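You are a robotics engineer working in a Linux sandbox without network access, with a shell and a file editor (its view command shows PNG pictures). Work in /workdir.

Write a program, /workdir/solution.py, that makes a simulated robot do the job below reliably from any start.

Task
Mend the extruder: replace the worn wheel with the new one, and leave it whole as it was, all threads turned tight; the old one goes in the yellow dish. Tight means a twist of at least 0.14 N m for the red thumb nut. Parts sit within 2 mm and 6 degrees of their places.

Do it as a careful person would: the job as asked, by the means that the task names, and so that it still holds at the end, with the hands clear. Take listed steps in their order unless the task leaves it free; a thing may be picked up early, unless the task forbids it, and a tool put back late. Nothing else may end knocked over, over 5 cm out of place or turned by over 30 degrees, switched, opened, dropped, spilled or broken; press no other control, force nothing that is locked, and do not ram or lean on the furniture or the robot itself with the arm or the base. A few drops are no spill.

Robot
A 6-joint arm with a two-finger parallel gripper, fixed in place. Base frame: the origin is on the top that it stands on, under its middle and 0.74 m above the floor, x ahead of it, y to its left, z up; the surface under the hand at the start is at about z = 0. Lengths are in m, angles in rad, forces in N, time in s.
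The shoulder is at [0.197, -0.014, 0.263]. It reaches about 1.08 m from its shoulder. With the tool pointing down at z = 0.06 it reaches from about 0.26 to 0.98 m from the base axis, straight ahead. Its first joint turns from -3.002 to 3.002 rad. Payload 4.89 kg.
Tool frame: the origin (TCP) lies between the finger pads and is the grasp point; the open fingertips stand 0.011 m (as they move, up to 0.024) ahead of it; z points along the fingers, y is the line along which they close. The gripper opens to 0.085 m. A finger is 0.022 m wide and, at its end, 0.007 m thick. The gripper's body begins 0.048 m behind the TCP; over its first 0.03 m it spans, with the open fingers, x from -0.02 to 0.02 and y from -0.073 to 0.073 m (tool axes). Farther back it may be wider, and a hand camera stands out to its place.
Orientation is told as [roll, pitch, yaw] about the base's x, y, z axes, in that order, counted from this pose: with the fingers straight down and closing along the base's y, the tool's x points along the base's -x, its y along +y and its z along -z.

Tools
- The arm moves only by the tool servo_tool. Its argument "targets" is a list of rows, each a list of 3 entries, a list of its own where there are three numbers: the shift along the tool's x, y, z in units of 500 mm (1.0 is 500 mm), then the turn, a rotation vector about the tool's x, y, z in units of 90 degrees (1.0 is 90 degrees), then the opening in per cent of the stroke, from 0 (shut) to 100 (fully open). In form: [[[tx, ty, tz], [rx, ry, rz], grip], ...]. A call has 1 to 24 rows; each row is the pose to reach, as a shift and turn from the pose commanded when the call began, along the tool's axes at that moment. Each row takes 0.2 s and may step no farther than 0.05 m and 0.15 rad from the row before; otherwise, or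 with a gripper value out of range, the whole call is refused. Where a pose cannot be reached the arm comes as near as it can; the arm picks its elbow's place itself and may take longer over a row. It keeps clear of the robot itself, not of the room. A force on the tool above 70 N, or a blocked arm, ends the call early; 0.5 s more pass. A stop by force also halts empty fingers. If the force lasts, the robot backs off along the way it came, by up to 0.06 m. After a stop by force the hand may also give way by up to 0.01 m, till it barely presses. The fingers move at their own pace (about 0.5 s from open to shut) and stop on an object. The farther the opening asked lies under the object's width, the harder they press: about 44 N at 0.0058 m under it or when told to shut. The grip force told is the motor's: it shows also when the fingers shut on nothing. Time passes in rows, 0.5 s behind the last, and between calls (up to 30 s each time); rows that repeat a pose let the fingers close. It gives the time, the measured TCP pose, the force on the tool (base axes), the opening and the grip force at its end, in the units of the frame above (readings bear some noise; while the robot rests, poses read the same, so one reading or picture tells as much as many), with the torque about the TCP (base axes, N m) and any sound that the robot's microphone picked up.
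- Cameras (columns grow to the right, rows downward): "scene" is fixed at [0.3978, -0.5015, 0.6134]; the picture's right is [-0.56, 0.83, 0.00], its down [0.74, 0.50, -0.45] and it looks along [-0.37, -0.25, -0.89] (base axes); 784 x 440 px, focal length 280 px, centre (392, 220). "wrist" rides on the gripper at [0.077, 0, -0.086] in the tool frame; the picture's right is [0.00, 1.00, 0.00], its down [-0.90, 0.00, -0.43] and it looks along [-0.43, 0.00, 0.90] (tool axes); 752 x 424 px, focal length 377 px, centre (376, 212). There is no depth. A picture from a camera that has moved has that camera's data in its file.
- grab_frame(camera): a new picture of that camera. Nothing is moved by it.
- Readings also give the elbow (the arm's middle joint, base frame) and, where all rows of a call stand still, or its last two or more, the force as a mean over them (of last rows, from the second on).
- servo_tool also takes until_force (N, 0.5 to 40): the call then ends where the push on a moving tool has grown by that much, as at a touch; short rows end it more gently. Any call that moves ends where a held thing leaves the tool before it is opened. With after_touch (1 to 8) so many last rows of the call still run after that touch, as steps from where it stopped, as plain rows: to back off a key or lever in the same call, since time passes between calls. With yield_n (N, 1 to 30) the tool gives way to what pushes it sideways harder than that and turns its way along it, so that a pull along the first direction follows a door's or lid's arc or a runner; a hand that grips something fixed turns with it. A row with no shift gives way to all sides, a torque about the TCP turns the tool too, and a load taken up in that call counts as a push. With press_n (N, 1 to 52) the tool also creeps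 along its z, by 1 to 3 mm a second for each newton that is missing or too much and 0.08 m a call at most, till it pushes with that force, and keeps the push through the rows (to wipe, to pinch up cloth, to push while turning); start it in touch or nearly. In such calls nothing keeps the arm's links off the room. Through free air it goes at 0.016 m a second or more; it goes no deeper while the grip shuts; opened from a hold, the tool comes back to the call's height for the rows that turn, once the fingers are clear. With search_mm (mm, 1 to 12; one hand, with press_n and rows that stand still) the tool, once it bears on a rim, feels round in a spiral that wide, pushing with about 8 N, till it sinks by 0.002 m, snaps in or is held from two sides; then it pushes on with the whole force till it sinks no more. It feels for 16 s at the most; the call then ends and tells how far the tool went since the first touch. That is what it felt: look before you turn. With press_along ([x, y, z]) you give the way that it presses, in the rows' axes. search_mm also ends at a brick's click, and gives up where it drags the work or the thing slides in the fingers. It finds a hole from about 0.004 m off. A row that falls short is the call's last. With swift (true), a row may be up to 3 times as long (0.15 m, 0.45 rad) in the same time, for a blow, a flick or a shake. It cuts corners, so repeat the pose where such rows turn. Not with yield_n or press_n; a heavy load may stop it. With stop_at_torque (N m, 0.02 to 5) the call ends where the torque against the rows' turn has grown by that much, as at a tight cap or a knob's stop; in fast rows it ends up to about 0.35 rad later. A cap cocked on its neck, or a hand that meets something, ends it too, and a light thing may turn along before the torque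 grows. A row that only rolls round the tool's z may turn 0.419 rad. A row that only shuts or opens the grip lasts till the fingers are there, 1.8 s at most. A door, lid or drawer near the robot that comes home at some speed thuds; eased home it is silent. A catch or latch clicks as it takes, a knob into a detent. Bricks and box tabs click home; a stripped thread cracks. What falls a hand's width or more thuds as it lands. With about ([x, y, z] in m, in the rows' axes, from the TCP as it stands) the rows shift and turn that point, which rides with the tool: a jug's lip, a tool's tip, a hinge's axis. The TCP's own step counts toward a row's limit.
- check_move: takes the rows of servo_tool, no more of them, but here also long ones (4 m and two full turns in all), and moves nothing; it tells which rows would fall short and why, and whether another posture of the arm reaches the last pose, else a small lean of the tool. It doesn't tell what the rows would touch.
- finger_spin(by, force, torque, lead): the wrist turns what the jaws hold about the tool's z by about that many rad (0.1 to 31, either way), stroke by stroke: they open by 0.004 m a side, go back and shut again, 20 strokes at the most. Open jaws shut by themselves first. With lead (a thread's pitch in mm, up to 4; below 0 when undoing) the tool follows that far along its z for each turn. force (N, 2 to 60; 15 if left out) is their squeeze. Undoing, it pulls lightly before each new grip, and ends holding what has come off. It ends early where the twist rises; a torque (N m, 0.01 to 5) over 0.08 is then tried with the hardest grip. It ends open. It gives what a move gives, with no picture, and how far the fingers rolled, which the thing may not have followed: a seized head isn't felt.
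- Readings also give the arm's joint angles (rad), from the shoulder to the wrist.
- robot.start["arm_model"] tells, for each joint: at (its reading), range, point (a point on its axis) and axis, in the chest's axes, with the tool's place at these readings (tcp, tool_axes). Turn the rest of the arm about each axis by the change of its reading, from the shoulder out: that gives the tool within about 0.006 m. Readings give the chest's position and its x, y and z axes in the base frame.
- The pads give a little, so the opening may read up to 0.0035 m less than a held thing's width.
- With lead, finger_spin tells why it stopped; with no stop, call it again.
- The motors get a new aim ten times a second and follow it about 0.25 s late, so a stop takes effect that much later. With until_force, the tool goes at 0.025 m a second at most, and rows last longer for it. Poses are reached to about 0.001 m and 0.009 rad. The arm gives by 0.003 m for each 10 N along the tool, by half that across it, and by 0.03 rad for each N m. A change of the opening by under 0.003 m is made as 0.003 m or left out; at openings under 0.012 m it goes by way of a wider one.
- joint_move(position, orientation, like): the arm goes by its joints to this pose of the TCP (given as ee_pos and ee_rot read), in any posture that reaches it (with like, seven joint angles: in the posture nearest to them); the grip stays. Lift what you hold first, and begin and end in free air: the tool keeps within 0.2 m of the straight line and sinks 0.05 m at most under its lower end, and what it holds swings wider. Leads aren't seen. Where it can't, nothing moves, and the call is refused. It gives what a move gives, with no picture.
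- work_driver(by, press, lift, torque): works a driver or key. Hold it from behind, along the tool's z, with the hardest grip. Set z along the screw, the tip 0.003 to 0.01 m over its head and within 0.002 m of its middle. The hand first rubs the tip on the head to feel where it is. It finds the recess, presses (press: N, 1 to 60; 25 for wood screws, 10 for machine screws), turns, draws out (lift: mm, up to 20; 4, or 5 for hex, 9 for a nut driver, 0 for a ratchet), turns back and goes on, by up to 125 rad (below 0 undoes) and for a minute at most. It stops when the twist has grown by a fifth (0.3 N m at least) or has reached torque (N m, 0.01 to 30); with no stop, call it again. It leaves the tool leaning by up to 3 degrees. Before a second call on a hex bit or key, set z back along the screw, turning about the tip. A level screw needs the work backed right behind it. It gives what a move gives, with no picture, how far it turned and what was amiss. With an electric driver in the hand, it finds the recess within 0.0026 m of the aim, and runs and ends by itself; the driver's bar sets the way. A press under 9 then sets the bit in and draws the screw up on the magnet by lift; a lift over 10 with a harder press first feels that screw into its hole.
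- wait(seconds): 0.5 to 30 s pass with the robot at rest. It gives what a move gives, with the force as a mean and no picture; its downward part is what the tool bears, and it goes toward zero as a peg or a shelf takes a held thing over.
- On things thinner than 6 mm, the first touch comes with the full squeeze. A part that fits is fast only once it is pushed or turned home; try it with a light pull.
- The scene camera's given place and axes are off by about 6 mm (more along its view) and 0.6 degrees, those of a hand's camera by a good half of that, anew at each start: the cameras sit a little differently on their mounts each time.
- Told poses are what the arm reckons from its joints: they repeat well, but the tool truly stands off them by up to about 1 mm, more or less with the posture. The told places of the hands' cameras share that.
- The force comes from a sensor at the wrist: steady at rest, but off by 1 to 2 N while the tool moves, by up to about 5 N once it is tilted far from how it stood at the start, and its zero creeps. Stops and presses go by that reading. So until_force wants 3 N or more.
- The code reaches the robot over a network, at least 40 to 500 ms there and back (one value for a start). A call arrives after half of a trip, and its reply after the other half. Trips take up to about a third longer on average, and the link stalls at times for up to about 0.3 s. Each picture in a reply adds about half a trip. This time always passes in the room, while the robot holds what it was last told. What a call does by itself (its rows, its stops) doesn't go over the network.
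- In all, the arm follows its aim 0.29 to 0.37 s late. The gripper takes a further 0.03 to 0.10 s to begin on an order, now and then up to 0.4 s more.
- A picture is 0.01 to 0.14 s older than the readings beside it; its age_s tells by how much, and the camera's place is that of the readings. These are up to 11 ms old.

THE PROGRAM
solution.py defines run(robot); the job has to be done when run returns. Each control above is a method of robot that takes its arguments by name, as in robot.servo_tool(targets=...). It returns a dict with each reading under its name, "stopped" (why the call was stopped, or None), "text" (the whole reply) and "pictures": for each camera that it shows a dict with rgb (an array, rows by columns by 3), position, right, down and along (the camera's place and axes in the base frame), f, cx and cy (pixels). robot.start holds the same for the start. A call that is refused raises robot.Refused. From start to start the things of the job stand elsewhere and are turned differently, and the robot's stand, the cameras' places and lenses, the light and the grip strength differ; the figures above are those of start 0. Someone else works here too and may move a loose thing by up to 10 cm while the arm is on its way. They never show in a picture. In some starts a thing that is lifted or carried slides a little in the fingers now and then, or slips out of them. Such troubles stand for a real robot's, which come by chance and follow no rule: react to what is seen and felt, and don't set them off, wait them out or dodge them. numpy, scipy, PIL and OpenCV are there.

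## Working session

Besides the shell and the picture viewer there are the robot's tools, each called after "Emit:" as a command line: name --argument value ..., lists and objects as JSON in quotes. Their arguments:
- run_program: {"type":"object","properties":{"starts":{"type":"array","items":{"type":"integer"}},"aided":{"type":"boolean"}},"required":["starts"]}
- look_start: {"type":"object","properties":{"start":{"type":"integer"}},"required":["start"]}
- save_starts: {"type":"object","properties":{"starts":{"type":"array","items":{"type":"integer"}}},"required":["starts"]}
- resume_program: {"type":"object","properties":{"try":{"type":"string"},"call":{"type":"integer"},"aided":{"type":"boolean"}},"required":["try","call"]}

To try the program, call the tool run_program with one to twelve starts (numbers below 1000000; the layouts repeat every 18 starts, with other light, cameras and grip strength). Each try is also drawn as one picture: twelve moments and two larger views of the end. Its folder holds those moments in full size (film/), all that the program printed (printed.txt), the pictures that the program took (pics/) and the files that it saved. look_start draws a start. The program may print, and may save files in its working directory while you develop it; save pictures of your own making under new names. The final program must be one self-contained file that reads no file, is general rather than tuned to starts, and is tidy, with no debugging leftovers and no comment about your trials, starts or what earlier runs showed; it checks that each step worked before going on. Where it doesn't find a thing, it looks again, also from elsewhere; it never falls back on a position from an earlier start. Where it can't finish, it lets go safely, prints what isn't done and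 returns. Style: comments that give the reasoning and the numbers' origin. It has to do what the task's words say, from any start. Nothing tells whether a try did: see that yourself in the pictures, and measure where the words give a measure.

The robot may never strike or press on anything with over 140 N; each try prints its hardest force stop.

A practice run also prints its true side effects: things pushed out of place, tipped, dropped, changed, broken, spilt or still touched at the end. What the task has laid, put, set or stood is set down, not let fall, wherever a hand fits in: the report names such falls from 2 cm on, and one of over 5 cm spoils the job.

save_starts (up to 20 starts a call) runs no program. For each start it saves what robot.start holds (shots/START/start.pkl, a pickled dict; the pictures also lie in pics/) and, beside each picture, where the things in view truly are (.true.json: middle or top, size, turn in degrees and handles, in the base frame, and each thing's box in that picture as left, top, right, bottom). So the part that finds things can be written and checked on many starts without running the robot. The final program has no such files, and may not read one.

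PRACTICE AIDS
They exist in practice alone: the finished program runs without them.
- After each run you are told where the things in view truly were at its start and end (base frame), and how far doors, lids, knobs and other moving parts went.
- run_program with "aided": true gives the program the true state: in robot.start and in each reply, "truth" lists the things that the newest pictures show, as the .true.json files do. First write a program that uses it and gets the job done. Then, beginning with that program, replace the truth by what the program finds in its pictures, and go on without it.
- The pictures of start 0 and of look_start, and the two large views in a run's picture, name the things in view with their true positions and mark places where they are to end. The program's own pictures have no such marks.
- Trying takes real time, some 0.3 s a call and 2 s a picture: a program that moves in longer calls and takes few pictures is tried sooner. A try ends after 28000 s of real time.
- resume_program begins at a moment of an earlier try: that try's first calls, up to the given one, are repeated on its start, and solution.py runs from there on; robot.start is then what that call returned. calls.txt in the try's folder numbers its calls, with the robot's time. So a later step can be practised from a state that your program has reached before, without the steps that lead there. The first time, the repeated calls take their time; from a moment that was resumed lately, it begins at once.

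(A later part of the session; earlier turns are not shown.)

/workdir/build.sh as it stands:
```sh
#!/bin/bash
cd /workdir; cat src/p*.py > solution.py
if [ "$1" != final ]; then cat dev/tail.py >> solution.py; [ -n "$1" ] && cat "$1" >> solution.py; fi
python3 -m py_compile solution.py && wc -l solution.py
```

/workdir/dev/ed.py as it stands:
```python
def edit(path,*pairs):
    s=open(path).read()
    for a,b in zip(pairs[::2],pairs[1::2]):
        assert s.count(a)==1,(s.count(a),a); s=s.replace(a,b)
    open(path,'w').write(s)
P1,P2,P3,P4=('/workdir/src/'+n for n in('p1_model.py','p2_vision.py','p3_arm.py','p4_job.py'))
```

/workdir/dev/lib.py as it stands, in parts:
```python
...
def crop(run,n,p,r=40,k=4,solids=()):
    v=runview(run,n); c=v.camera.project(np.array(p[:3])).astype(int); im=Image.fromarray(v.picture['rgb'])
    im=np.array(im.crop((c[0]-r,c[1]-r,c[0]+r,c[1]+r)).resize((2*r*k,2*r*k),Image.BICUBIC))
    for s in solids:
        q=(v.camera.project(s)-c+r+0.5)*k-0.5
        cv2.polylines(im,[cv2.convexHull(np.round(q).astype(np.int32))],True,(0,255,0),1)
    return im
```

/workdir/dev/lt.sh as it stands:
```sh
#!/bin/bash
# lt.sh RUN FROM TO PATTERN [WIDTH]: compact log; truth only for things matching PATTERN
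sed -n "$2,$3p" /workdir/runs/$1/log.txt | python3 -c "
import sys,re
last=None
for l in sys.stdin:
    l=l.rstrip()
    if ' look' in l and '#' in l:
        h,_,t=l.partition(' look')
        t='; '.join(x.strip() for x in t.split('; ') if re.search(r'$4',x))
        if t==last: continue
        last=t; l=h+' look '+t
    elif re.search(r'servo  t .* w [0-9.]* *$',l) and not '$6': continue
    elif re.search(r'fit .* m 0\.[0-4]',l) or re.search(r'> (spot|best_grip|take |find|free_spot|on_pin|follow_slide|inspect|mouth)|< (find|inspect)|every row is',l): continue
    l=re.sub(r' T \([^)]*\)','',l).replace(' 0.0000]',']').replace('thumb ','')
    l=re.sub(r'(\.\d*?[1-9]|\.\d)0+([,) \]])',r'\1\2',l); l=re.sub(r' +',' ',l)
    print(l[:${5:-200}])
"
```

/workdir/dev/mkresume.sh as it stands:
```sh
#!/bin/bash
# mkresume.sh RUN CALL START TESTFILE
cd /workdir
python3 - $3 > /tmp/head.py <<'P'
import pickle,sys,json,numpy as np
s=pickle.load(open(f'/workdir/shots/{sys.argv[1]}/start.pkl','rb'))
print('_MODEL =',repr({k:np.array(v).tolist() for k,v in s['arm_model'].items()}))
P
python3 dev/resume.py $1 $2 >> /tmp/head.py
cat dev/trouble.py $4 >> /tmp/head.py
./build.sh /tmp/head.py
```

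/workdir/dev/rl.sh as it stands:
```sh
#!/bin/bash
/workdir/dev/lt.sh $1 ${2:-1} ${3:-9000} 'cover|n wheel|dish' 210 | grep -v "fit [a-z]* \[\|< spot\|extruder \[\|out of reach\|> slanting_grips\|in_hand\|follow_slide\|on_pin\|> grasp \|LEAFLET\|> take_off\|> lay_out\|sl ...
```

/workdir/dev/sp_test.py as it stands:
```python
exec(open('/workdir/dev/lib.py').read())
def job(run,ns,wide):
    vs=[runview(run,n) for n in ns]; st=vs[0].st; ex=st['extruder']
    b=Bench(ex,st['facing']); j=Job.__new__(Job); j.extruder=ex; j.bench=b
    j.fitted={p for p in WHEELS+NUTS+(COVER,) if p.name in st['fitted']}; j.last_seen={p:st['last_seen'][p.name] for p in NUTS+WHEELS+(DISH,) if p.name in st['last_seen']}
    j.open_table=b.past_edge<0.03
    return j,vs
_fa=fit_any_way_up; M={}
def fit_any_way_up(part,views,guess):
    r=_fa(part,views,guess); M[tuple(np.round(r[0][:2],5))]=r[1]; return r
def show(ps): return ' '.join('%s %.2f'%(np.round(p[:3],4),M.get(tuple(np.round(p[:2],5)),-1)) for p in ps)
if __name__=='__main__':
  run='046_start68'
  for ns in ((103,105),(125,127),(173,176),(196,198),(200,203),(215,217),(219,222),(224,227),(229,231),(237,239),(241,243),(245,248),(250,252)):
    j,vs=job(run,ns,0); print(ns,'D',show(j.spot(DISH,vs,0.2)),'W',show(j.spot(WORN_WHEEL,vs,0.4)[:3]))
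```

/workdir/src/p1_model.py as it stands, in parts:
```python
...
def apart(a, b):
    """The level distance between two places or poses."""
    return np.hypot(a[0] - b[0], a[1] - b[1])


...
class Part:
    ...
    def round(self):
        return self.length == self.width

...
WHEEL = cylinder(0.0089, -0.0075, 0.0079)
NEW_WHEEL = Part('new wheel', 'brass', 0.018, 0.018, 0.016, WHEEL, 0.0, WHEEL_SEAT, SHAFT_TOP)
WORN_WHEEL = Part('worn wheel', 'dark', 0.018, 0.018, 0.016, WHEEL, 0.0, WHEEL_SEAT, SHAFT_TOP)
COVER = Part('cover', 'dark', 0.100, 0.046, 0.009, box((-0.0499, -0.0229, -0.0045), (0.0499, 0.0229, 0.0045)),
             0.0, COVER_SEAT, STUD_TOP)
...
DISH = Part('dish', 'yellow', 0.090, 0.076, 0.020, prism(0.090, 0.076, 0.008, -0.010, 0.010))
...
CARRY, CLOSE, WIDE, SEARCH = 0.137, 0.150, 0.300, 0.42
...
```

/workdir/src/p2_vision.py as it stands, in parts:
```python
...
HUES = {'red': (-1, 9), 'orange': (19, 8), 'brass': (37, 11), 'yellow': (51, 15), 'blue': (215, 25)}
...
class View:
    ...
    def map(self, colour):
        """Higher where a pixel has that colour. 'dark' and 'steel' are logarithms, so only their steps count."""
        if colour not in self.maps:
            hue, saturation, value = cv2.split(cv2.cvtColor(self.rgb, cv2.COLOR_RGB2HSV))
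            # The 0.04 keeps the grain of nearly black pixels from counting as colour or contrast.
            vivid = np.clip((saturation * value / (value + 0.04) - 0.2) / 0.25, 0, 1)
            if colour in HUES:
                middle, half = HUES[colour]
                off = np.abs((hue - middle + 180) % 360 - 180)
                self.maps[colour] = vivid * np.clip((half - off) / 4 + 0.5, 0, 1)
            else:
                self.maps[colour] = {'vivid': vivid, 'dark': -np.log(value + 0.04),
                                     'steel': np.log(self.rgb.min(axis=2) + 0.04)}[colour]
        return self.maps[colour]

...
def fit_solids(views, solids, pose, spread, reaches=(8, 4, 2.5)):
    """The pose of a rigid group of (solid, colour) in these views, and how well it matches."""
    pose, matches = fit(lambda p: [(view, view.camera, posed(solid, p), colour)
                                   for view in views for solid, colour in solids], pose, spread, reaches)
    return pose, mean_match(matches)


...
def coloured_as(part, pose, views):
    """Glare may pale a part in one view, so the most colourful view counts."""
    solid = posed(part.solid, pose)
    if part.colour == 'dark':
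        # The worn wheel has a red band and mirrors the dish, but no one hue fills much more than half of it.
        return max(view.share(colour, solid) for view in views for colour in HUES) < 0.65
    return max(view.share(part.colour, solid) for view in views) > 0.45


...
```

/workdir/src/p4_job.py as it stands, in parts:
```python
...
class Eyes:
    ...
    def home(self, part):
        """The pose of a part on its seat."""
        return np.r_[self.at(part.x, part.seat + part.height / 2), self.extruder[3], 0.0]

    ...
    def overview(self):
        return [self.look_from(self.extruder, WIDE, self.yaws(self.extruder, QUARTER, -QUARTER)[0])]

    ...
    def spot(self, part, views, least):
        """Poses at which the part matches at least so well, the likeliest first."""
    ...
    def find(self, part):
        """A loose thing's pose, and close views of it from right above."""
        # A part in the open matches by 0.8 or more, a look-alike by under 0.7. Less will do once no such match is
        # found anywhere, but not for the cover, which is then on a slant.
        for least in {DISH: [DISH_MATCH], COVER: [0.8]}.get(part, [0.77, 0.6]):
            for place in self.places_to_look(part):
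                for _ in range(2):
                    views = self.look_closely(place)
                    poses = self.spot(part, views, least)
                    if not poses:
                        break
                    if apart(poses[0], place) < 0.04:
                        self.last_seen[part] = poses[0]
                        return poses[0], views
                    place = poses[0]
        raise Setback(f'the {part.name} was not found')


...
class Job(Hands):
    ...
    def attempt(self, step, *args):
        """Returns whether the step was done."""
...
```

View /workdir/dev/t64.png

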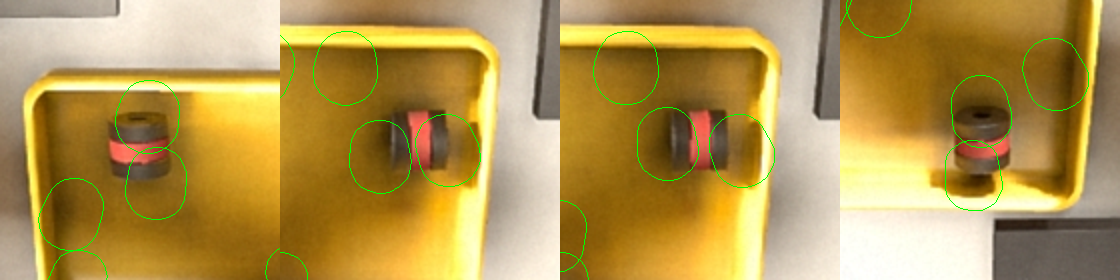

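```bash
cd /workdir && cat > /tmp/e.py <<'E'
exec(open('/workdir/dev/ed.py').read())
edit(P1,"Part('worn wheel', 'dark',","Part('worn wheel', 'worn',")
edit(P2,'''        """Higher where a pixel has that colour. 'dark' and 'steel' are logarithms, so only their steps count."""
        if colour not in self.maps:
''','''        """Higher where a pixel has that colour. 'dark' and 'steel' are logarithms, so only their steps count."""
        if colour == 'worn':
            # The worn wheel is dark but for a light red band, and the dish's floor is dim in the hand's shadow.
            return self.map('dark') + self.map('red') - self.map('yellow') / 2
        if colour not in self.maps:
''',"if part.colour == 'dark':","if part.colour not in HUES:")
E
python3 /tmp/e.py; python3 dev/sp_test.py | cut -c1-140; cat > dev/wstat.py <<'E'
__name__='x'
exec(open('/workdir/dev/sp_test.py').read())
import re,os
from multiprocessing import Pool
def f(r):
    run=r.split('/')[-1]; out=[]
    if not os.path.exists(r+'/state.pk'): return out
    looks=[]; part=None; fits={}; cnt={}
    for l in open(r+'/log.txt'):
        m=re.match(r'\s*#(\d+) look',l)
        if m: looks.append(int(m[1]))
        m=re.match(r'\s*fit \w+ \[([^\]]*)\] m (\S+)',l)
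        if m: fits[tuple(m[1].split()[:2])]=float(m[2])
        m=re.match(r'\s*> (find|on_pin) (\w+ \w+|cover|dish)',l)
        if m: part=m[2]
        m=re.match(r'\s*< (find \(|on_pin )\[([^\]]*)\]',l)
        if m and part in('worn wheel','dish'):
            k=(part,m[1][0]); cnt[k]=cnt.get(k,0)+1
            if cnt[k]>1: continue
            pose=np.array(m[2].split(),float); old=fits.get(tuple(m[2].split()[:2]),-1)
            j,vs=job(run,looks[-2:],0)
            if m[1][0]=='f':
                ps=j.spot(DISH if part=='dish' else WORN_WHEEL,vs,0.25)
                out.append((k,run[4:],old,M.get(tuple(np.round(ps[0][:2],5))) if ps else 0,*((ps[0]-pose)[:3]*1000 if ps else (9,9,9)),max([M.get(tuple(np.round(p[:2],5)),0) for p in ps[1:] if apart(p,pose)>0.01]+[0])))
            else:
                j.extruder=np.r_[pose[:2],j.extruder[2:]]; p,mm=fit_solids(vs,[(WHEEL,'worn')],j.home(WORN_WHEEL),[0.001,0.001,0.002,0,0],(5,3,2.5))
                out.append((k,run[4:],old,mm,*((p-pose)[:3]*1000),coloured_as(WORN_WHEEL,p,vs)))
    return out
with Pool(2) as p: rows=sum(p.map(f,sorted(glob.glob('/workdir/runs/036_*')+glob.glob('/workdir/runs/046_*'))),[])
for k in sorted({r[0] for r in rows}):
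    a=np.array([r[2:] for r in rows if r[0]==k],float); print(k,len(a),*['%s %s'%(n,np.round(np.percentile(c,[0,50,100]),2)) for n,c in zip(('old','new','dx','dy','dz','2nd'),a.T)])
E
OMP_NUM_THREADS=1 python3 dev/wstat.py
```

```text
(103, 105) D [0.6118 0.2931 0.0193] 0.53 W [0.5221 0.1683 0.0721] 0.70 [0.549  0.3166 0.0127] 0.51 [0.4786 0.2687 0.022 ] 0.50
(125, 127) D [0.6118 0.2931 0.0193] 0.60 W [0.6123 0.2936 0.0203] 0.92 [0.5488 0.3169 0.0123] 0.51 [0.4784 0.2714 0.0214] 0.54
(173, 176) D [0.6112 0.2929 0.0193] 0.59 W [0.6116 0.2941 0.0198] 0.92 [0.5492 0.3162 0.0144] 0.46 [0.4898 0.2567 0.013 ] 0.49
(196, 198) D [0.6115 0.2935 0.0193] 0.61 W [0.5894 0.2958 0.0209] 0.91 [0.5764 0.1838 0.0182] 0.52 [0.4913 0.2573 0.0161] 0.50
(200, 203) D [0.6088 0.2972 0.0193] 0.43 W [0.5891 0.2968 0.0198] 1.00 [0.4723 0.2744 0.0173] 0.61 [0.548  0.3182 0.0101] 0.54
(215, 217) D [0.6114 0.2938 0.0193] 0.54 W [0.5896 0.2961 0.0203] 0.88 [0.5488 0.3173 0.0114] 0.51 [0.4786 0.2708 0.0212] 0.56
(219, 222) D [0.6047 0.3007 0.0193] 0.55 W [0.5891 0.2972 0.02  ] 0.89 [0.5496 0.3113 0.0195] 0.54
(224, 227) D [0.6089 0.2972 0.0193] 0.33 W [0.5893 0.2967 0.0193] 0.98 [0.5479 0.3164 0.0159] 0.55 [0.4725 0.2739 0.0183] 0.60
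(229, 231) D  W [0.5047 0.1146 0.0196] 0.67 [0.4895 0.2562 0.0153] 0.45 [0.4697 0.278  0.013 ] 0.44
(237, 239) D [0.6123 0.2939 0.0193] 0.55 W [0.5895 0.2961 0.0208] 0.96 [0.4733 0.165  0.023 ] 0.71 [0.4899 0.1838 0.0108] 0.44
(241, 243) D [0.6125 0.295  0.0193] 0.73 W [0.5892 0.2968 0.0206] 0.91 [0.55   0.3188 0.0108] 0.49 [0.5925 0.2999 0.0228] 0.42
(245, 248) D [0.6086 0.2957 0.0193] 0.36 W [0.5889 0.2958 0.0192] 1.00 [0.55   0.2111 0.0262] 0.56
(250, 252) D  W [0.5024 0.1141 0.0164] 0.73 [0.4904 0.2571 0.0138] 0.45 [0.4699 0.2781 0.0128] 0.43Traceback (most recent call last):
  File "/workdir/dev/wstat.py", line 29, in <module>
    with Pool(2) as p: rows=sum(p.map(f,sorted(glob.glob('/workdir/runs/036_*')+glob.glob('/workdir/runs/046_*'))),[])
                                ~~~~~^^^^^^^^^^^^^^^^^^^^^^^^^^^^^^^^^^^^^^^^^^^^^^^^^^^^^^^^^^^^^^^^^^^^^^^^^^^^^
    return self._map_async(func, iterable, mapstar, chunksize).get()
           ~~~~~~~~~~~~~~~~~~~~~~~~~~~~~~~~~~~~~~~~~~~~~~~~~~~~~~~^^
    raise self._value
    put(task)
    ~~~^^^^^^
    self._send_bytes(_ForkingPickler.dumps(obj))
                     ~~~~~~~~~~~~~~~~~~~~~^^^^^
    cls(buf, protocol).dump(obj)
    ~~~~~~~~~~~~~~~~~~~~~~~^^^^^
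_pickle.PicklingError: Can't pickle <function f at 0x7f2d378937e0>: import of module 'x' failed
```

```bash
cd /workdir && sed -i "s/^import re,os$/import re,os; __name__='__main__'/" dev/wstat.py && OMP_NUM_THREADS=1 python3 dev/wstat.py
```

```text
('dish', 'f') 22 old [0.56 0.83 0.88] new [0.53 0.85 0.88] dx [-0.09  0.06  0.18] dy [-1.31  0.02  0.14] dz [-0.3   0.25  6.  ] 2nd [0. 0. 0.]
('worn wheel', 'f') 22 old [0.84 0.93 0.98] new [0.95 0.98 1.  ] dx [-0.08 -0.    0.08] dy [-0.09  0.    0.07] dz [-0.21  0.04  0.24] 2nd [0.44 0.52 0.77]
('worn wheel', 'o') 22 old [0.36 0.75 0.87] new [0.61 0.78 0.86] dx [-0.11 -0.01  0.12] dy [-0.06  0.03  0.15] dz [-0.17  0.01  0.23] 2nd [1. 1. 1.]
```

```bash
cd /workdir && cat > /tmp/e.py <<'E'
exec(open('/workdir/dev/ed.py').read())
edit(P4,"""        # A part in the open matches by 0.8 or more, a look-alike by under 0.7. Less will do once no such match is
        # found anywhere, but not for the cover, which is then on a slant.
""","""        # A part in the open matches by over 0.8, and look-alikes by less. Less will do once no such match is
        # found anywhere, but not for the cover, which is then on a slant.
""","[0.77, 0.6]","[0.8, 0.6]")
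E
python3 /tmp/e.py; cat dev/resume.py dev/trouble.py dev/f9.py dev/f10.py | cut -c1-220; sed -n 210,216p runs/046_start64/calls.txt | cut -c1-120
```

```text
# dev: make a header that restores the job's state of an earlier run at a look
import sys,pickle,numpy as np
run,n=sys.argv[1],int(sys.argv[2])
st=pickle.load(open(f'/workdir/runs/{run}/state.pk','rb'))[n]
a=lambda x:'np.array(%r)'%np.round(np.array(x,float),6).tolist()
print(f'''
_P = {{p.name: p for p in NUTS + WHEELS + (COVER, DISH)}}
def _restore(robot):
    robot.start.setdefault('arm_model', _MODEL)
    job = Job(robot)
    job.mount, job.cast, job.extruder = {a(st['mount'])}, {a(st['cast'])}, {a(st['extruder'])}
    job.bench = Bench(job.extruder, {st['facing']})
    job.open_table = job.bench.open_table(job.from_both_sides())
    job.fitted = {{_P[n] for n in {st['fitted']!r}}}
    job.last_seen = {{{', '.join('_P[%r]: %s'%(k,a(v)) for k,v in st['last_seen'].items())}}}
    job.dish_place = job.last_seen.get(DISH)
    return job
''')
def _roll(job, part, p0=-0.45, p1=0.85, yaw=None):
    """take with pitch p0, set down with pitch p1"""
    _log('> TROUBLE roll', part)
    pose, views = job.find(part)
    if yaw is None:
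        yaw = job.extruder[3] if abs(np.sin(pose[4])) < 0.5 else pose[3] + np.pi * (np.cos(pose[3] - job.extruder[3]) < 0)
    spot = job.free_spot(part, job.from_both_sides(), 0.85)
    job.take(part, pose, yaw, p0)
    tcp = spot[:3] + 0.006 * UP - turn(spot[3], p1) @ job.in_hand[:3]
    job.arm.rise(job.level(CARRY)); job.arm.move(np.r_[tcp[:2], job.arm.aim[2]], spot[3], p1)
    job.arm.move(tcp + 0.02 * UP); job.arm.lower(tcp[2] - 0.02, 4)
    job.last_seen[part] = spot; job.release()
def _drop(job, part, x, y, z=CARRY, yaw=0.0, pitch=0.0):
    _log('> TROUBLE drop', part, x, y, z)
    job.pick_up(part)
    job.travel(posed([x, y, z], job.extruder), job.extruder[3] + yaw, pitch, rest=1)
    job.arm.jaws(0.06); job.empty_hand()
def _repark(job, part):
    job.pick_up(part, job.ahead(part)); job.put_down(job.free_spot(part, job.overview()))
def _test(fn):
    def run(robot):
        try: fn(_restore(_Robot(robot)))
        except Exception: _log(_tb.format_exc()); print(_tb.format_exc()[-700:])
    return run
@_test
def run(job):
    print(job.attempt(job.take_off, COVER))
    print(job.attempt(_repark, job, COVER))
    job.overview()
@_test
def run(job):
    print(job.attempt(job.take_off, COVER))
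    for x, y, yaw in ((0.06, -0.01, 0.4), (0.085, -0.01, 1.0), (0.15, -0.02, 1.1), (0.09, 0.0, 1.5), (-0.07, 0.03, 0.3), (0.03, 0.0, 0.2)):
        if not job.attempt(_drop, job, COVER, x, y, CARRY, yaw, 0): break
        n = _N[0]
        ok = job.attempt(_repark, job, COVER)
        print('drop', x, y, yaw, ok, _N[0] - n)
        if not ok: break
    job.overview()
210 746.0 s grab_frame
211 749.0 s servo_tool
212 752.2 s servo_tool
213 753.7 s servo_tool
214 753.9 s grab_frame
215 757.9 s servo_tool
216 758.1 s grab_frame
```

```bash
cd /workdir && cat > dev/f13.py <<'E'
@_test
def run(job):
    print(job.attempt(job.put_on, COVER), _N[0])
    print(job.attempt(job.take_off, COVER), _N[0])
    for x, y, yaw in ((0.01, 0.002, 0.0), (0.076, 0.0, 0.15), (0.0, 0.0, 1.4), (0.02, 0.004, 0.3), (-0.038, 0.0, 0.8), (0.004, -0.003, 0.05)):
        if not job.attempt(_drop, job, COVER, x, y, CARRY - 0.008, yaw, 0): break
        n = _N[0]
        ok = job.attempt(job.take_off, COVER)
        print('drop', x, y, yaw, ok, _N[0] - n)
        if not ok: break
    job.overview()
E
dev/mkresume.sh 046_start64 214 64 dev/f13.py
```

```text
1670 solution.py
```

Emit:
resume_program --try "046_start64" --call 213 --aided true

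```text
start 64: the program ran to its end; ended at 2071 s after 576 calls; force stops 0; side effects: none; picture: runs/048_start64/film.png
truly, at the start (base frame, m): new wheel middle [0.52, 0.209, 0.017], turned -135.0 degrees; extruder cover middle [0.523, 0.099, 0.087], turned 45.0 degrees; red thumb nut middle [0.496, 0.072, 0.098], turned 45.0 degrees; red thumb nut middle [0.55, 0.126, 0.098], turned 45.0 degrees; feed scrap top [0.612, 0.223, 0.013], turned 45.0 degrees; yellow dish middle [0.612, 0.223, 0.02], turned 45.0 degrees; extruder middle [0.523, 0.099, 0.056], turned 45.0 degrees; extruder leaflet middle [0.308, 0.27, 0.133], turned 50.0 degrees; repair jig plate middle [0.513, 0.11, 0.01], turned 45.0 degrees
truly, at the end (base frame, m): new wheel middle [0.522, 0.099, 0.073], turned -65.0 degrees; extruder cover middle [0.57, 0.049, 0.018], turned 36.0 degrees; red thumb nut middle [0.692, 0.184, 0.016], turned -45.0 degrees; red thumb nut middle [0.643, 0.134, 0.016], turned -48.0 degrees; worn wheel middle [0.616, 0.233, 0.021], turned 31.0 degrees; feed scrap top [0.612, 0.223, 0.013], turned 45.0 degrees; extruder middle [0.522, 0.099, 0.056], turned 45.0 degrees; repair jig plate middle [0.513, 0.11, 0.01], turned 45.0 degrees; yellow dish middle [0.612, 0.223, 0.02], turned 45.0 degrees; extruder leaflet middle [0.364, 0.298, 0.133], turned 51.0 degrees
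True 85
True 105
drop 0.01 0.002 0.0 True 14
drop 0.076 0.0 0.15 True 73
drop 0.0 0.0 1.4 True 67
drop 0.02 0.004 0.3 True 77
drop -0.038 0.0 0.8 True 65
drop 0.004 -0.003 0.05 True 23
```

```bash
cd /workdir; ls runs | tail -4; grep -n "LEAFLET\|leant" runs/048_start64/log.txt | cut -c1-60,150-260 | head -20; echo; grep -n "leant" runs/046_start64/log.txt | sed 's/ F (.*w 0/ w 0/' | cut -c1-200 | head; echo; grep -c "leant" runs/046_*/log.txt runs/036_*/log.txt | tr '\n' ' '; diff <(cat src/p*.py) <(head -$(cat src/p*.py | wc -l) solution.py) && echo built-from-src
```

```text
046_start75
046_start84
048_start64
cal0.pk
2:LEAFLET (0.3370, 0.2810, 0.1330)
64:   LEAFLET (0.3810, 0.2560, 0.1550)
76:   LEAFLET (0.3640, 0.2980, 0.1330)

100:  #51 servo {'until_force': 4} t 275.0000 (0.6437, 0.1341, 0.0349) (0.0000, 0.0190, -0.7890) w 0.0219 the upper arm leant on something, up to 5 N STOP touch
707:    #281 servo  t 920.8000 (0.4796, 0.0564, 0.3078) (-0.0040, 0.0000, -0.7820) w 0.0853 the upper arm leant on something, up to 5 N 

runs/046_start62/log.txt:0 runs/046_start63/log.txt:0 runs/046_start64/log.txt:2 runs/046_start65/log.txt:0 runs/046_start67/log.txt:0 runs/046_start68/log.txt:0 runs/046_start69/log.txt:0 runs/046_start71/log.txt:0 runs/046_start73/log.txt:0 runs/046_start75/log.txt:0 runs/046_start84/log.txt:0 runs/036_start51/log.txt:0 runs/036_start52/log.txt:0 runs/036_start53/log.txt:0 runs/036_start54/log.txt:0 runs/036_start55/log.txt:0 runs/036_start56/log.txt:1 runs/036_start57/log.txt:0 runs/036_start58/log.txt:0 runs/036_start59/log.txt:3 runs/036_start60/log.txt:0 runs/036_start61/log.txt:0 runs/036_start66/log.txt:0 built-from-src
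```

```bash
cd /workdir && dev/rl.sh 048_start64 | grep "TROUBLE\|slanting\|<!\|push_apart\|grasp_at\|< on_pin \[" | cut -c1-120 | head -60
```

```text
 slanting [0.5486 0.1255 0.0872] [0.1228 0.0053 0.9924] match 0.7885
 > grasp_at cover [0.5486 0.1255 0.1006] -2.1274 0.0 0.0579 0.0188
 > grasp_at cover [0.7188 0.2535 0.0331] -0.7804 0.0 0.058 0.0090
 > grasp_at cover [0.5216 0.0984 0.1066] 0.7897 0.0 0.058 0.0092
> TROUBLE drop cover 0.01 0.002 0.1290
 > grasp_at cover [0.7202 0.2542 0.0331] 2.3561 0.0 0.058 0.0090
> TROUBLE drop cover 0.076 0.0 0.1290
 slanting [0.4764 0.1566 0.013] [0.0019 0.0197 0.9998] match 0.9670
 > push_apart [0.4764 0.1566 0.013 0.7212] 
 slanting [0.4231 0.1093 0.0132] [0.0055 0.0199 0.9998] match 0.9986
 > grasp_at cover [0.4081 0.0961 0.0331] 0.7256 0.0 0.058 0.0069
 > grasp_at cover [0.7053 0.2822 0.0331] -0.7865 0.0 0.058 0.0090
 slanting [0.5841 0.1794 0.0339] [0.252 0.0535 0.9662] match 0.6449
 > grasp_at cover [0.6002 0.2035 0.0538] 0.9673 0.0 0.0586 0.0198
> TROUBLE drop cover 0.0 0.0 0.1290
 > grasp_at cover [0.7194 0.2537 0.0331] -0.7758 0.0 0.058 0.0090
 slanting [0.5219 0.0975 0.0845] [0.0063 0.0023 1.0] match 0.7249
 > grasp_at cover [0.4989 0.1303 0.0982] 2.1806 0.0 0.0578 0.0127
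> TROUBLE drop cover 0.02 0.004 0.1290
 > grasp_at cover [0.7196 0.2538 0.0331] -0.7741 0.0 0.058 0.0090
 slanting [0.4805 0.1259 0.0217] [0.0045 0.4131 0.9107] match 0.7766
 > push_apart [0.4805 0.1259 0.0217 0.775] 
 slanting [0.4424 0.1019 0.0181] [0.0114 0.2564 0.9665] match 0.9610
 > grasp_at cover [0.4212 0.0806 0.0331] 0.7857 0.0 0.0587 0.0173
> TROUBLE drop cover -0.038 0.0 0.1290
 > grasp_at cover [0.7046 0.282 0.0331] -0.7848 0.0 0.058 0.0090
 slanting [0.4951 0.0709 0.0867] [0.0011 0.0165 0.9999] match 0.7904
 > grasp_at cover [0.4952 0.0609 0.0998] -1.5547 0.0 0.0579 0.0133
> TROUBLE drop cover 0.004 -0.003 0.1290
 > grasp_at cover [0.7192 0.2542 0.0331] -0.7839 0.0 0.058 0.0090
```

```bash
cd /workdir && sed -n 1,78p runs/048_start64/log.txt | grep "servo\|LEAFLET" | sed 's/ F (.*w 0/ w 0/; s/ t [0-9.]* / /' | cut -c1-130; echo; sed -n 88,104p runs/046_start64/log.txt | grep "servo\|put_down" | sed 's/ F (.*w 0/ w 0/; s/ t [0-9.]* / /' | cut -c1-130; sed -n 690,708p runs/046_start64/log.txt | grep servo | sed 's/ F (.*w 0/ w 0/; s/ t [0-9.]* / /' | cut -c1-130; python3 - <<'E'
import json,pickle,numpy as np
for t in json.load(open('/workdir/shots/64/pics/000_scene.true.json')) if 1 else ():
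    if 'leaflet' in str(t): print(t)
s=pickle.load(open('/workdir/shots/64/start.pkl','rb')); m=s['arm_model']
for k,v in m.items(): print(k,np.round(np.array(v),3).tolist())
print(s['elbow'],s['chest position'])
E
```

```text
#1 servo  (0.5217, 0.0983, 0.3097) (0.0040, -0.0030, -0.7860) w 0.0853  
LEAFLET (0.3370, 0.2810, 0.1330)
#3 servo  (0.5217, 0.0984, 0.3091) (0.0000, -0.0050, 1.8740) w 0.0853  
#4 servo  (0.5217, 0.0985, 0.3089) (0.0020, -0.0060, 2.3600) w 0.0853  
  #6 servo  (0.5215, 0.0979, 0.1514) (0.0000, 0.0020, 2.3580) w 0.0853  
  #8 servo  (0.5219, 0.0983, 0.1511) (0.0020, 0.0000, 0.7850) w 0.0853  
   #10 servo  (0.5254, 0.1011, 0.1596) (0.0020, 0.0000, 0.7870) w 0.0853  
   #12 servo  (0.5255, 0.1010, 0.1593) (0.0000, -0.0020, -0.7840) w 0.0853  
   #14 servo  (0.5221, 0.0984, 0.3090) (0.0000, -0.0020, -0.7840) w 0.0853  
   #16 servo  (0.5222, 0.0985, 0.3091) (0.0040, -0.0020, 1.8800) w 0.0853  
   #17 servo  (0.5222, 0.0985, 0.3091) (-0.0030, -0.0030, 2.3540) w 0.0853  
   #19 servo  (0.2970, -0.0237, 0.2217) (0.0020, 0.0020, -0.3720) w 0.0853  
   #20 servo  (0.2723, -0.0381, 0.2123) (0.0050, 0.0000, -0.6750) w 0.0853 out of reach, approached as far as the arm can: row 3 (
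   LEAFLET (0.3810, 0.2560, 0.1550)
   #22 servo  (0.2723, -0.0381, 0.2124) (0.0040, 0.0000, -0.6740) w 0.0853 out of reach, approached as far as the arm can: row 1 (
   #24 servo  (0.6429, 0.2179, 0.3074) (-0.0050, 0.0000, -0.7890) w 0.0853  
   LEAFLET (0.3640, 0.2980, 0.1330)
   #26 servo  (0.6426, 0.2176, 0.3074) (0.0000, 0.0000, 1.8730) w 0.0853  

  #43 servo  (0.5495, 0.1247, 0.1221) (-0.0020, -0.0040, 2.5380) w 0.0327  
 > put_down [0.6429 0.1337 0.0156 -0.7841 0.0000]
  #45 servo  (0.5495, 0.1262, 0.1459) (0.0020, 0.0000, 2.5380) w 0.0219  
  #46 servo  (0.6327, 0.1330, 0.1458) (0.0050, 0.0000, -0.4100) w 0.0219  
  #47 servo  (0.6429, 0.1345, 0.1463) (0.0030, 0.0000, -0.7800) w 0.0219  
  #48 servo  (0.6422, 0.1336, 0.0650) (0.0030, 0.0000, -0.7780) w 0.0219  
  #50 servo  (0.6440, 0.1335, 0.0555) (-0.0020, 0.0170, -0.7890) w 0.0219  
  #51 servo {'until_force': 4} (0.6437, 0.1341, 0.0349) (0.0000, 0.0190, -0.7890) w 0.0219 the upper arm leant on something, up to
  #52 servo  (0.6437, 0.1340, 0.0348) (0.0000, 0.0190, -0.7890) w 0.0335  
  #53 servo  (0.6435, 0.1338, 0.1463) (0.0000, 0.0190, -0.7890) w 0.0335  
 #54 servo  (0.5413, 0.1037, 0.2843) (-0.0020, 0.0070, 1.8730) w 0.0853  
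   #276 servo  (0.2671, -0.0489, 0.2221) (0.0020, -0.0020, -0.3680) w 0.0853  
   #277 servo  (0.2572, -0.0538, 0.2183) (0.0020, -0.0020, -0.5130) w 0.0853 out of reach, approached as far as the arm can: row 2
   #279 servo  (0.2571, -0.0537, 0.2183) (0.0020, -0.0020, -0.5110) w 0.0853 out of reach, approached as far as the arm can: row 1
    #281 servo  (0.4796, 0.0564, 0.3078) (-0.0040, 0.0000, -0.7820) w 0.0853 the upper arm leant on something, up to 5 N 
at [0.249, 0.264, 0.0, 1.507, 1.772, 1.571, 0.248]
range [[-2.967, 2.967], [-1.658, 1.955], [0.0, 0.0], [0.035, 2.862], [-1.152, 4.765], [-2.967, 2.967], [-3.054, 3.054]]
point [[0.06, 0.0, 0.0], [0.026, 0.134, 0.0], [0.026, 0.134, 0.0], [0.166, 0.034, 0.41], [0.538, 0.129, 0.332], [0.507, 0.252, 0.332], [0.604, 0.277, 0.232]]
axis [[0.0, 0.0, 1.0], [-0.247, 0.969, 0.0], [0.0, 0.0, 0.0], [-0.247, 0.969, 0.0], [0.247, -0.969, 0.0], [-0.969, -0.247, -0.001], [0.001, -0.001, -1.0]]Traceback (most recent call last):
    return bound(*args, **kwds)
numpy._core._exceptions._UFuncOutputCastingError: Cannot cast ufunc 'multiply' output from dtype('float64') to dtype('bool') with casting rule 'same_kind'

During handling of the above exception, another exception occurred:

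Traceback (most recent call last):
  File "<stdin>", line 5, in <module>
numpy._core._exceptions._UFuncOutputCastingError: Cannot cast ufunc 'multiply' output from dtype('float64') to dtype('bool') with casting rule 'same_kind'
```

```bash
cd /workdir && ls runs/046_start64/film; python3 - <<'E'
from PIL import Image
import glob
fs=sorted(glob.glob('/workdir/runs/046_start64/film/*'))
ims=[Image.open(f).convert('RGB') for f in fs]
print([i.size for i in ims][:2])
sel=[ims[k] for k in (0,4,5,10)]
W,H=sel[0].size
out=Image.new('RGB',(1200,900))
for k,i in enumerate(sel):
    out.paste(i.crop((int(W*0.42),int(H*0.25),int(W*0.92),H)).resize((600,450),Image.BICUBIC),((k%2)*600,(k//2)*450))
out.save('/workdir/dev/t64.png')
E
```

```text
00_0s.png
01_20s.png
02_43s.png
03_73s.png
04_275s.png
05_426s.png
06_568s.png
07_670s.png
08_833s.png
09_1035s.png
10_1219s.png
11_1500s.png
[(640, 400), (640, 400)]
```

View /workdir/dev/t64.png

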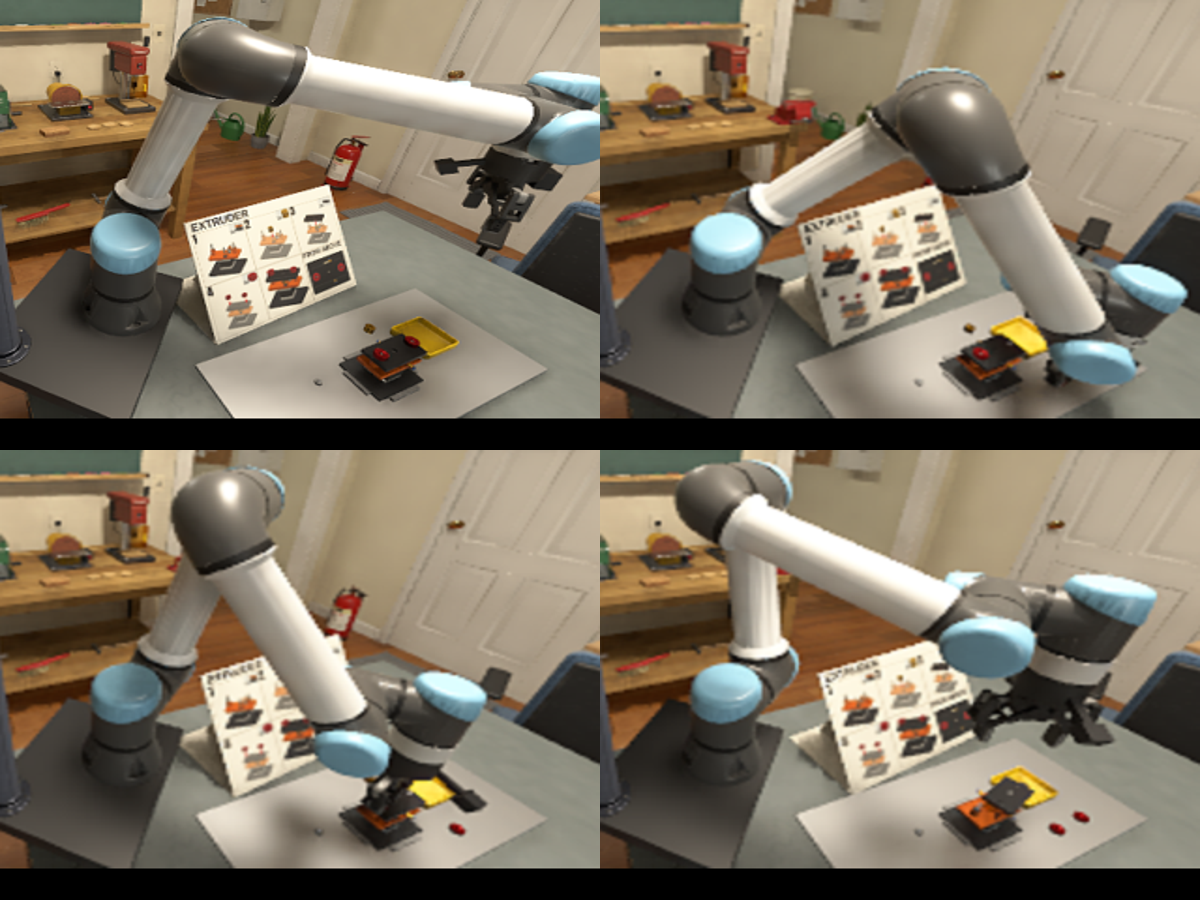

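```bash
cd /workdir && python3 - <<'E'
import json,glob,numpy as np,pickle
def rot(a): return np.array([[np.cos(a),-np.sin(a)],[np.sin(a),np.cos(a)]])
first=True
for s in list(range(36))+[50,55,57,64,68]:
    T={}
    for f in glob.glob(f'shots/{s}/pics/*.true.json'):
        d=json.load(open(f)); d=d if isinstance(d,list) else d.get('things',d)
        for t in d: T[t['name']]=t
    if 'extruder leaflet' not in T or 'extruder' not in T: continue
    l,e=T['extruder leaflet'],T['extruder']
    if first: print(l); first=False
    if 18<=s: continue
    ec=np.array(e['centre'][:2]); a=np.radians(e['yaw'])
    if np.cos(a-np.arctan2(ec[1],ec[0]))<0: a+=np.pi
    loc=lambda t: np.round((np.array(t['centre'][:2])-ec)@rot(a),3) if t else None
    ax=(np.array([0.06,0])-ec)@rot(a)
    print(s,'ext',ec,'yaw %.0f'%np.degrees(a),'r %.2f'%np.hypot(*ax),'axis',np.round(ax,2),'leaf',loc(l),'turn',l['yaw']-e['yaw'],'dish',loc(T.get('yellow dish')))
m=pickle.load(open('shots/64/start.pkl','rb'))['arm_model']; print(m['point'][1:], m['tcp'])
E
for f in runs/0[0-4]*/log.txt; do python3 - $f <<'E'
import sys,re,numpy as np
p=[np.array(eval(l.split('LEAFLET')[1])) for l in open(sys.argv[1]) if 'LEAFLET' in l]
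if len(p)>1 and np.linalg.norm(p[-1]-p[0])>0.004: print(sys.argv[1][5:-8],'%.0f'%(1000*np.linalg.norm(p[-1]-p[0])),end='; ')
E
done
```

```text
{'name': 'extruder leaflet', 'centre': [0.537, -0.455, 0.133], 'size': [0.42, 0.193, 0.265], 'yaw': -86.0, 'tilt': 0, 'foot_top_z': [0.0, 0.265], 'box': [149, 121, 442, 335]}
4 ext [ 0.25 -0.49] yaw -90 r 0.53 axis [-0.49 -0.19] leaf [-0.035  0.287] turn 4.0 dish None
6 ext [ 0.25 -0.49] yaw -90 r 0.53 axis [-0.49 -0.19] leaf [0.005 0.283] turn 9.0 dish None
7 ext [ 0.25 -0.49] yaw -90 r 0.53 axis [-0.49 -0.19] leaf [0.064 0.289] turn -4.0 dish [0.119 0.033]
10 ext [0.523 0.099] yaw 45 r 0.47 axis [-0.4   0.26] leaf [-0.031  0.273] turn 5.0 dish [0.151 0.025]
11 ext [0.559 0.134] yaw 45 r 0.52 axis [-0.45  0.26] leaf [0.071 0.276] turn -3.0 dish [0.15  0.025]
14 ext [0.523 0.17 ] yaw 45 r 0.49 axis [-0.45  0.21] leaf [0.086 0.293] turn 4.0 dish None
15 ext [0.523 0.099] yaw 45 r 0.47 axis [-0.4   0.26] leaf [0.037 0.308] turn -2.0 dish [0.132 0.028]
16 ext [0.453 0.17 ] yaw 45 r 0.43 axis [-0.4   0.16] leaf [0.025 0.281] turn 9.0 dish [0.149 0.025]
[[0.026, 0.1337, 0.0], [0.026, 0.1337, 0.0], [0.1659, 0.0342, 0.4103], [0.5382, 0.1289, 0.3322], [0.5068, 0.252, 0.3322], [0.6038, 0.2766, 0.2323]] [0.604, 0.2765, 0.0902]
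026_start38 17; 026_start41 15; 026_start46 30; 048_start64 32; 
```

```bash
cd /workdir && for r in 026_start46 026_start38 026_start41; do echo $r; python3 - runs/$r/log.txt <<'E'
import sys,re,numpy as np
seg=[]; first=True
for l in open(sys.argv[1]):
    m=re.search(r'#(\d+) (servo|finge).* t \S+ \(([^)]*)\) \(([^)]*)\)',l)
    if m:
        p=np.array(eval(m[3])); d=np.hypot(p[0]-.06,p[1]); sw=np.arctan2(p[1],p[0]-.06)-np.arcsin(.1/d)
        seg.append('#%s r%.2f z%.2f sw%.2f%s'%(m[1],d,p[2],sw,' LEANT' if 'leant' in l else ''))
    elif 'LEAFLET' in l: print('  ',' | '.join(seg[-5:]),'=>',l.split('LEAFLET')[1].strip())
    elif ' look' in l: seg=[]
E
done; for r in 036_start56 036_start59; do grep leant runs/$r/log.txt | sed 's/ F (.*w 0/ w 0/; s/ t [0-9.]* / /' | cut -c1-150; done
python3 - <<'E'
import json,glob,numpy as np
for s in list(range(36))+[50,55,57,64,68]:
    for f in glob.glob(f'/workdir/shots/{s}/pics/*.true.json'):
        for t in json.load(open(f)):
            if 'leaflet' in t['name']:
                a=np.radians(t['yaw']); c=np.array(t['centre'][:2])-[.06,0]; e=min((c+k*.21*np.array([np.cos(a),np.sin(a)]) for k in(-1,1)),key=np.linalg.norm)
                if np.linalg.norm(e)<0.26: print(s,'layout',s%18,'ridge end r %.3f angle %.0f'%(np.linalg.norm(e),np.degrees(np.arctan2(e[1],e[0]))),t['centre'],t['yaw'])
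E
```

```text
026_start46
   #1 r0.61 z0.42 sw0.31 => (0.3080, 0.2700, 0.1330)
   #14 r0.52 z0.31 sw0.07 => (0.3160, 0.2720, 0.1330)
   #16 r0.48 z0.31 sw-0.00 => (0.3260, 0.2790, 0.1330)
   #50 r0.60 z0.03 sw0.06 LEANT | #51 r0.60 z0.03 sw0.06 | #52 r0.60 z0.15 sw0.06 | #53 r0.49 z0.28 sw0.01 | #54 r0.47 z0.31 sw-0.00 => (0.3310, 0.2800, 0.1330)
   #67 r0.44 z0.13 sw-0.07 | #68 r0.44 z0.15 sw-0.07 | #69 r0.41 z0.15 sw0.07 | #70 r0.41 z0.15 sw0.09 | #71 r0.41 z0.07 sw0.09 => (0.3360, 0.2810, 0.1330)
026_start38
   #1 r0.61 z0.42 sw0.30 => (0.3170, 0.2870, 0.1330)
   #16 r0.47 z0.31 sw0.00 => (0.3240, 0.2910, 0.1330)
   #18 r0.47 z0.15 sw-0.00 | #19 r0.47 z0.13 sw-0.00 | #20 r0.47 z0.12 sw-0.00 | #21 r0.47 z0.15 sw-0.00 | #22 r0.47 z0.15 sw-0.00 => (0.3260, 0.2920, 0.1330)
   #49 r0.60 z0.04 sw0.06 LEANT | #50 r0.60 z0.03 sw0.06 | #51 r0.60 z0.15 sw0.06 | #52 r0.49 z0.28 sw0.01 | #53 r0.48 z0.31 sw0.00 => (0.3280, 0.2940, 0.1330)
   #66 r0.44 z0.12 sw-0.06 | #67 r0.44 z0.13 sw-0.06 | #68 r0.44 z0.15 sw-0.06 | #69 r0.51 z0.15 sw0.25 | #70 r0.51 z0.07 sw0.25 => (0.3320, 0.2950, 0.1330)
026_start41
   #4 r0.42 z0.42 sw-0.88 => (0.3680, -0.0280, 0.1330)
   #16 r0.44 z0.31 sw-0.97 => (0.3680, -0.0340, 0.1340)
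   #31 r0.45 z0.15 sw-0.96 => (0.3700, -0.0340, 0.1330)
   #63 r0.42 z0.12 sw-1.04 | #64 r0.42 z0.13 sw-1.04 | #65 r0.42 z0.15 sw-1.04 | #66 r0.56 z0.15 sw-0.75 | #67 r0.56 z0.07 sw-0.75 => (0.3720, -0.0340, 0.1330)
   #79 r0.45 z0.15 sw-0.97 | #80 r0.44 z0.13 sw-0.97 | #81 r0.44 z0.13 sw-0.97 | #82 r0.44 z0.11 sw-0.97 | #83 r0.44 z0.11 sw-0.97 => (0.3740, -0.0350, 0.1330)
   #101 r0.44 z0.15 sw-0.98 | #102 r0.44 z0.12 sw-0.98 | #103 r0.44 z0.12 sw-0.98 | #104 r0.44 z0.09 sw-0.98 | #105 r0.44 z0.09 sw-0.98 => (0.3750, -0.0370, 0.1340)
   #123 r0.29 z0.16 sw-1.16 => (0.3790, -0.0530, 0.1430)
   #128 r0.29 z0.15 sw-1.19 | #129 r0.29 z0.06 sw-1.18 | #130 r0.29 z0.06 sw-1.19 | #131 r0.29 z0.04 sw-1.19 LEANT | #132 r0.29 z0.04 sw-1.19 LEANT => (0.3810, -0.0570, 0.1450)
   #134 r0.29 z0.15 sw-1.18 LEANT | #135 r0.44 z0.15 sw-0.98 | #136 r0.44 z0.13 sw-0.98 => (0.3790, -0.0380, 0.1330)
   #191 r0.56 z0.15 sw-0.75 | #192 r0.42 z0.15 sw-1.04 | #193 r0.42 z0.14 sw-1.04 => (0.3800, -0.0420, 0.1360)
   #198 r0.42 z0.12 sw-1.04 | #199 r0.42 z0.12 sw-1.04 | #200 r0.42 z0.15 sw-1.04 | #201 r0.43 z0.15 sw-0.99 | #202 r0.45 z0.15 sw-0.97 => (0.3790, -0.0380, 0.1330)
  #49 servo {'until_force': 4} (0.6440, 0.1332, 0.0352) (0.0050, 0.0160, -0.7860) w 0.0221 the upper arm leant on something, up to 4 N STOP touch
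     #131 servo {'until_force': 5} (0.2540, -0.2110, 0.0361) (0.0000, -0.0020, 0.0020) w 0.0297 the forearm leant on something, up to 24 N | hardest p
     #132 servo  (0.2541, -0.2113, 0.0362) (-0.0020, -0.0030, -0.0070) w 0.0168 the forearm leant on something, up to 22 N | hardest press of base, tr
  #134 servo  (0.2534, -0.2094, 0.1457) (0.0000, -0.0020, -0.0070) w 0.0168 the upper arm leant on something, up to 20 N | hardest press of base, trunTraceback (most recent call last):
  File "<stdin>", line 5, in <module>
TypeError: string indices must be integers, not 'str'
```

```bash
cd /workdir && grep -h leant runs/036_start59/log.txt runs/026_start41/log.txt | sed 's/.* w 0.[0-9]* //' | cut -c1-200 | head -4; cat runs/036_start59/printed.txt | tail -3; grep -n "free_spot\|find new\|< find" runs/036_start59/log.txt | cut -c1-110 | head -20; head -c 600 shots/5/pics/000_scene.true.json; ls runs/036_start59/film
```

```text
the forearm leant on something, up to 24 N | hardest press of base, trunk or arm so far: 33 N 
the forearm leant on something, up to 22 N | hardest press of base, trunk or arm so far: 39 N 
the upper arm leant on something, up to 20 N | hardest press of base, trunk or arm so far: 39 N 
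the forearm leant on something, up to 10 N 
Done: the new wheel is in, the cover is on, both nuts are tight and the worn wheel is in the dish.
30: < find_extruder (V-1, V-1, V-1)
59: > free_spot far thumb nut (V30)
60: < free_spot [0.4994 -0.2304 0.0157 -0.0052 0.0000]
99: > free_spot near thumb nut (V52)
100: < free_spot [0.5290 -0.3006 0.0157 1.5664 0.0000]
139: > free_spot cover (V74)
140: < free_spot [0.5994 -0.2309 0.0137 0.0066 0.0000]
185: < find ([0.3374 -0.1969 0.0192 2.7952 0.0000], (V94, V96))
236:  < find ([0.3374 -0.1972 0.0202 -0.0052 0.0000], (V116, V118))
261:  > find new wheel
275:  < find ([0.2606 -0.2100 0.0161 -0.0052 0.0000], (V124, V126))
357:  < find ([0.5995 -0.2311 0.0133 0.0051 0.0000], (V152, V154))
424:  < find ([0.5288 -0.2998 0.0162 -0.0052 0.0000], (V180, V182))
495:  < find ([0.4997 -0.2307 0.0154 -0.0052 0.0000], (V210, V213))
589:  < find ([0.3372 -0.1976 0.0204 -0.0052 0.0000], (V256, V259))
{"time_s": 0.0, "things": [{"name": "new wheel", "centre": [0.261, -0.21, 0.017], "size": [0.018, 0.018, 0.016], "yaw": -12.0, "tilt": 0, "foot_top_z": [0.009, 0.025], "box": [218, 377, 232, 389]}, {"name": "extruder cover", "centre": [0.39, -0.3, 0.087], "size": [0.1, 0.046, 0.009], "yaw": 0.0, "tilt": 0, "foot_top_z": [0.083, 0.092], "box": [268, 315, 328, 381]}, {"name": "red thumb nut", "centre": [0.352, -0.3, 0.098], "size": [0.022, 0.022, 0.013], "yaw": 0.0, "tilt": 0, "foot_top_z": [0.092, 0.105], "box": [273, 356, 288, 371]}, {"name": "red thumb nut", "centre": [0.428, -0.3, 0.098], "s00_0s.png
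01_13s.png
02_33s.png
03_50s.png
04_130s.png
05_270s.png
06_415s.png
07_528s.png
08_622s.png
09_745s.png
10_954s.png
11_1119s.png
```

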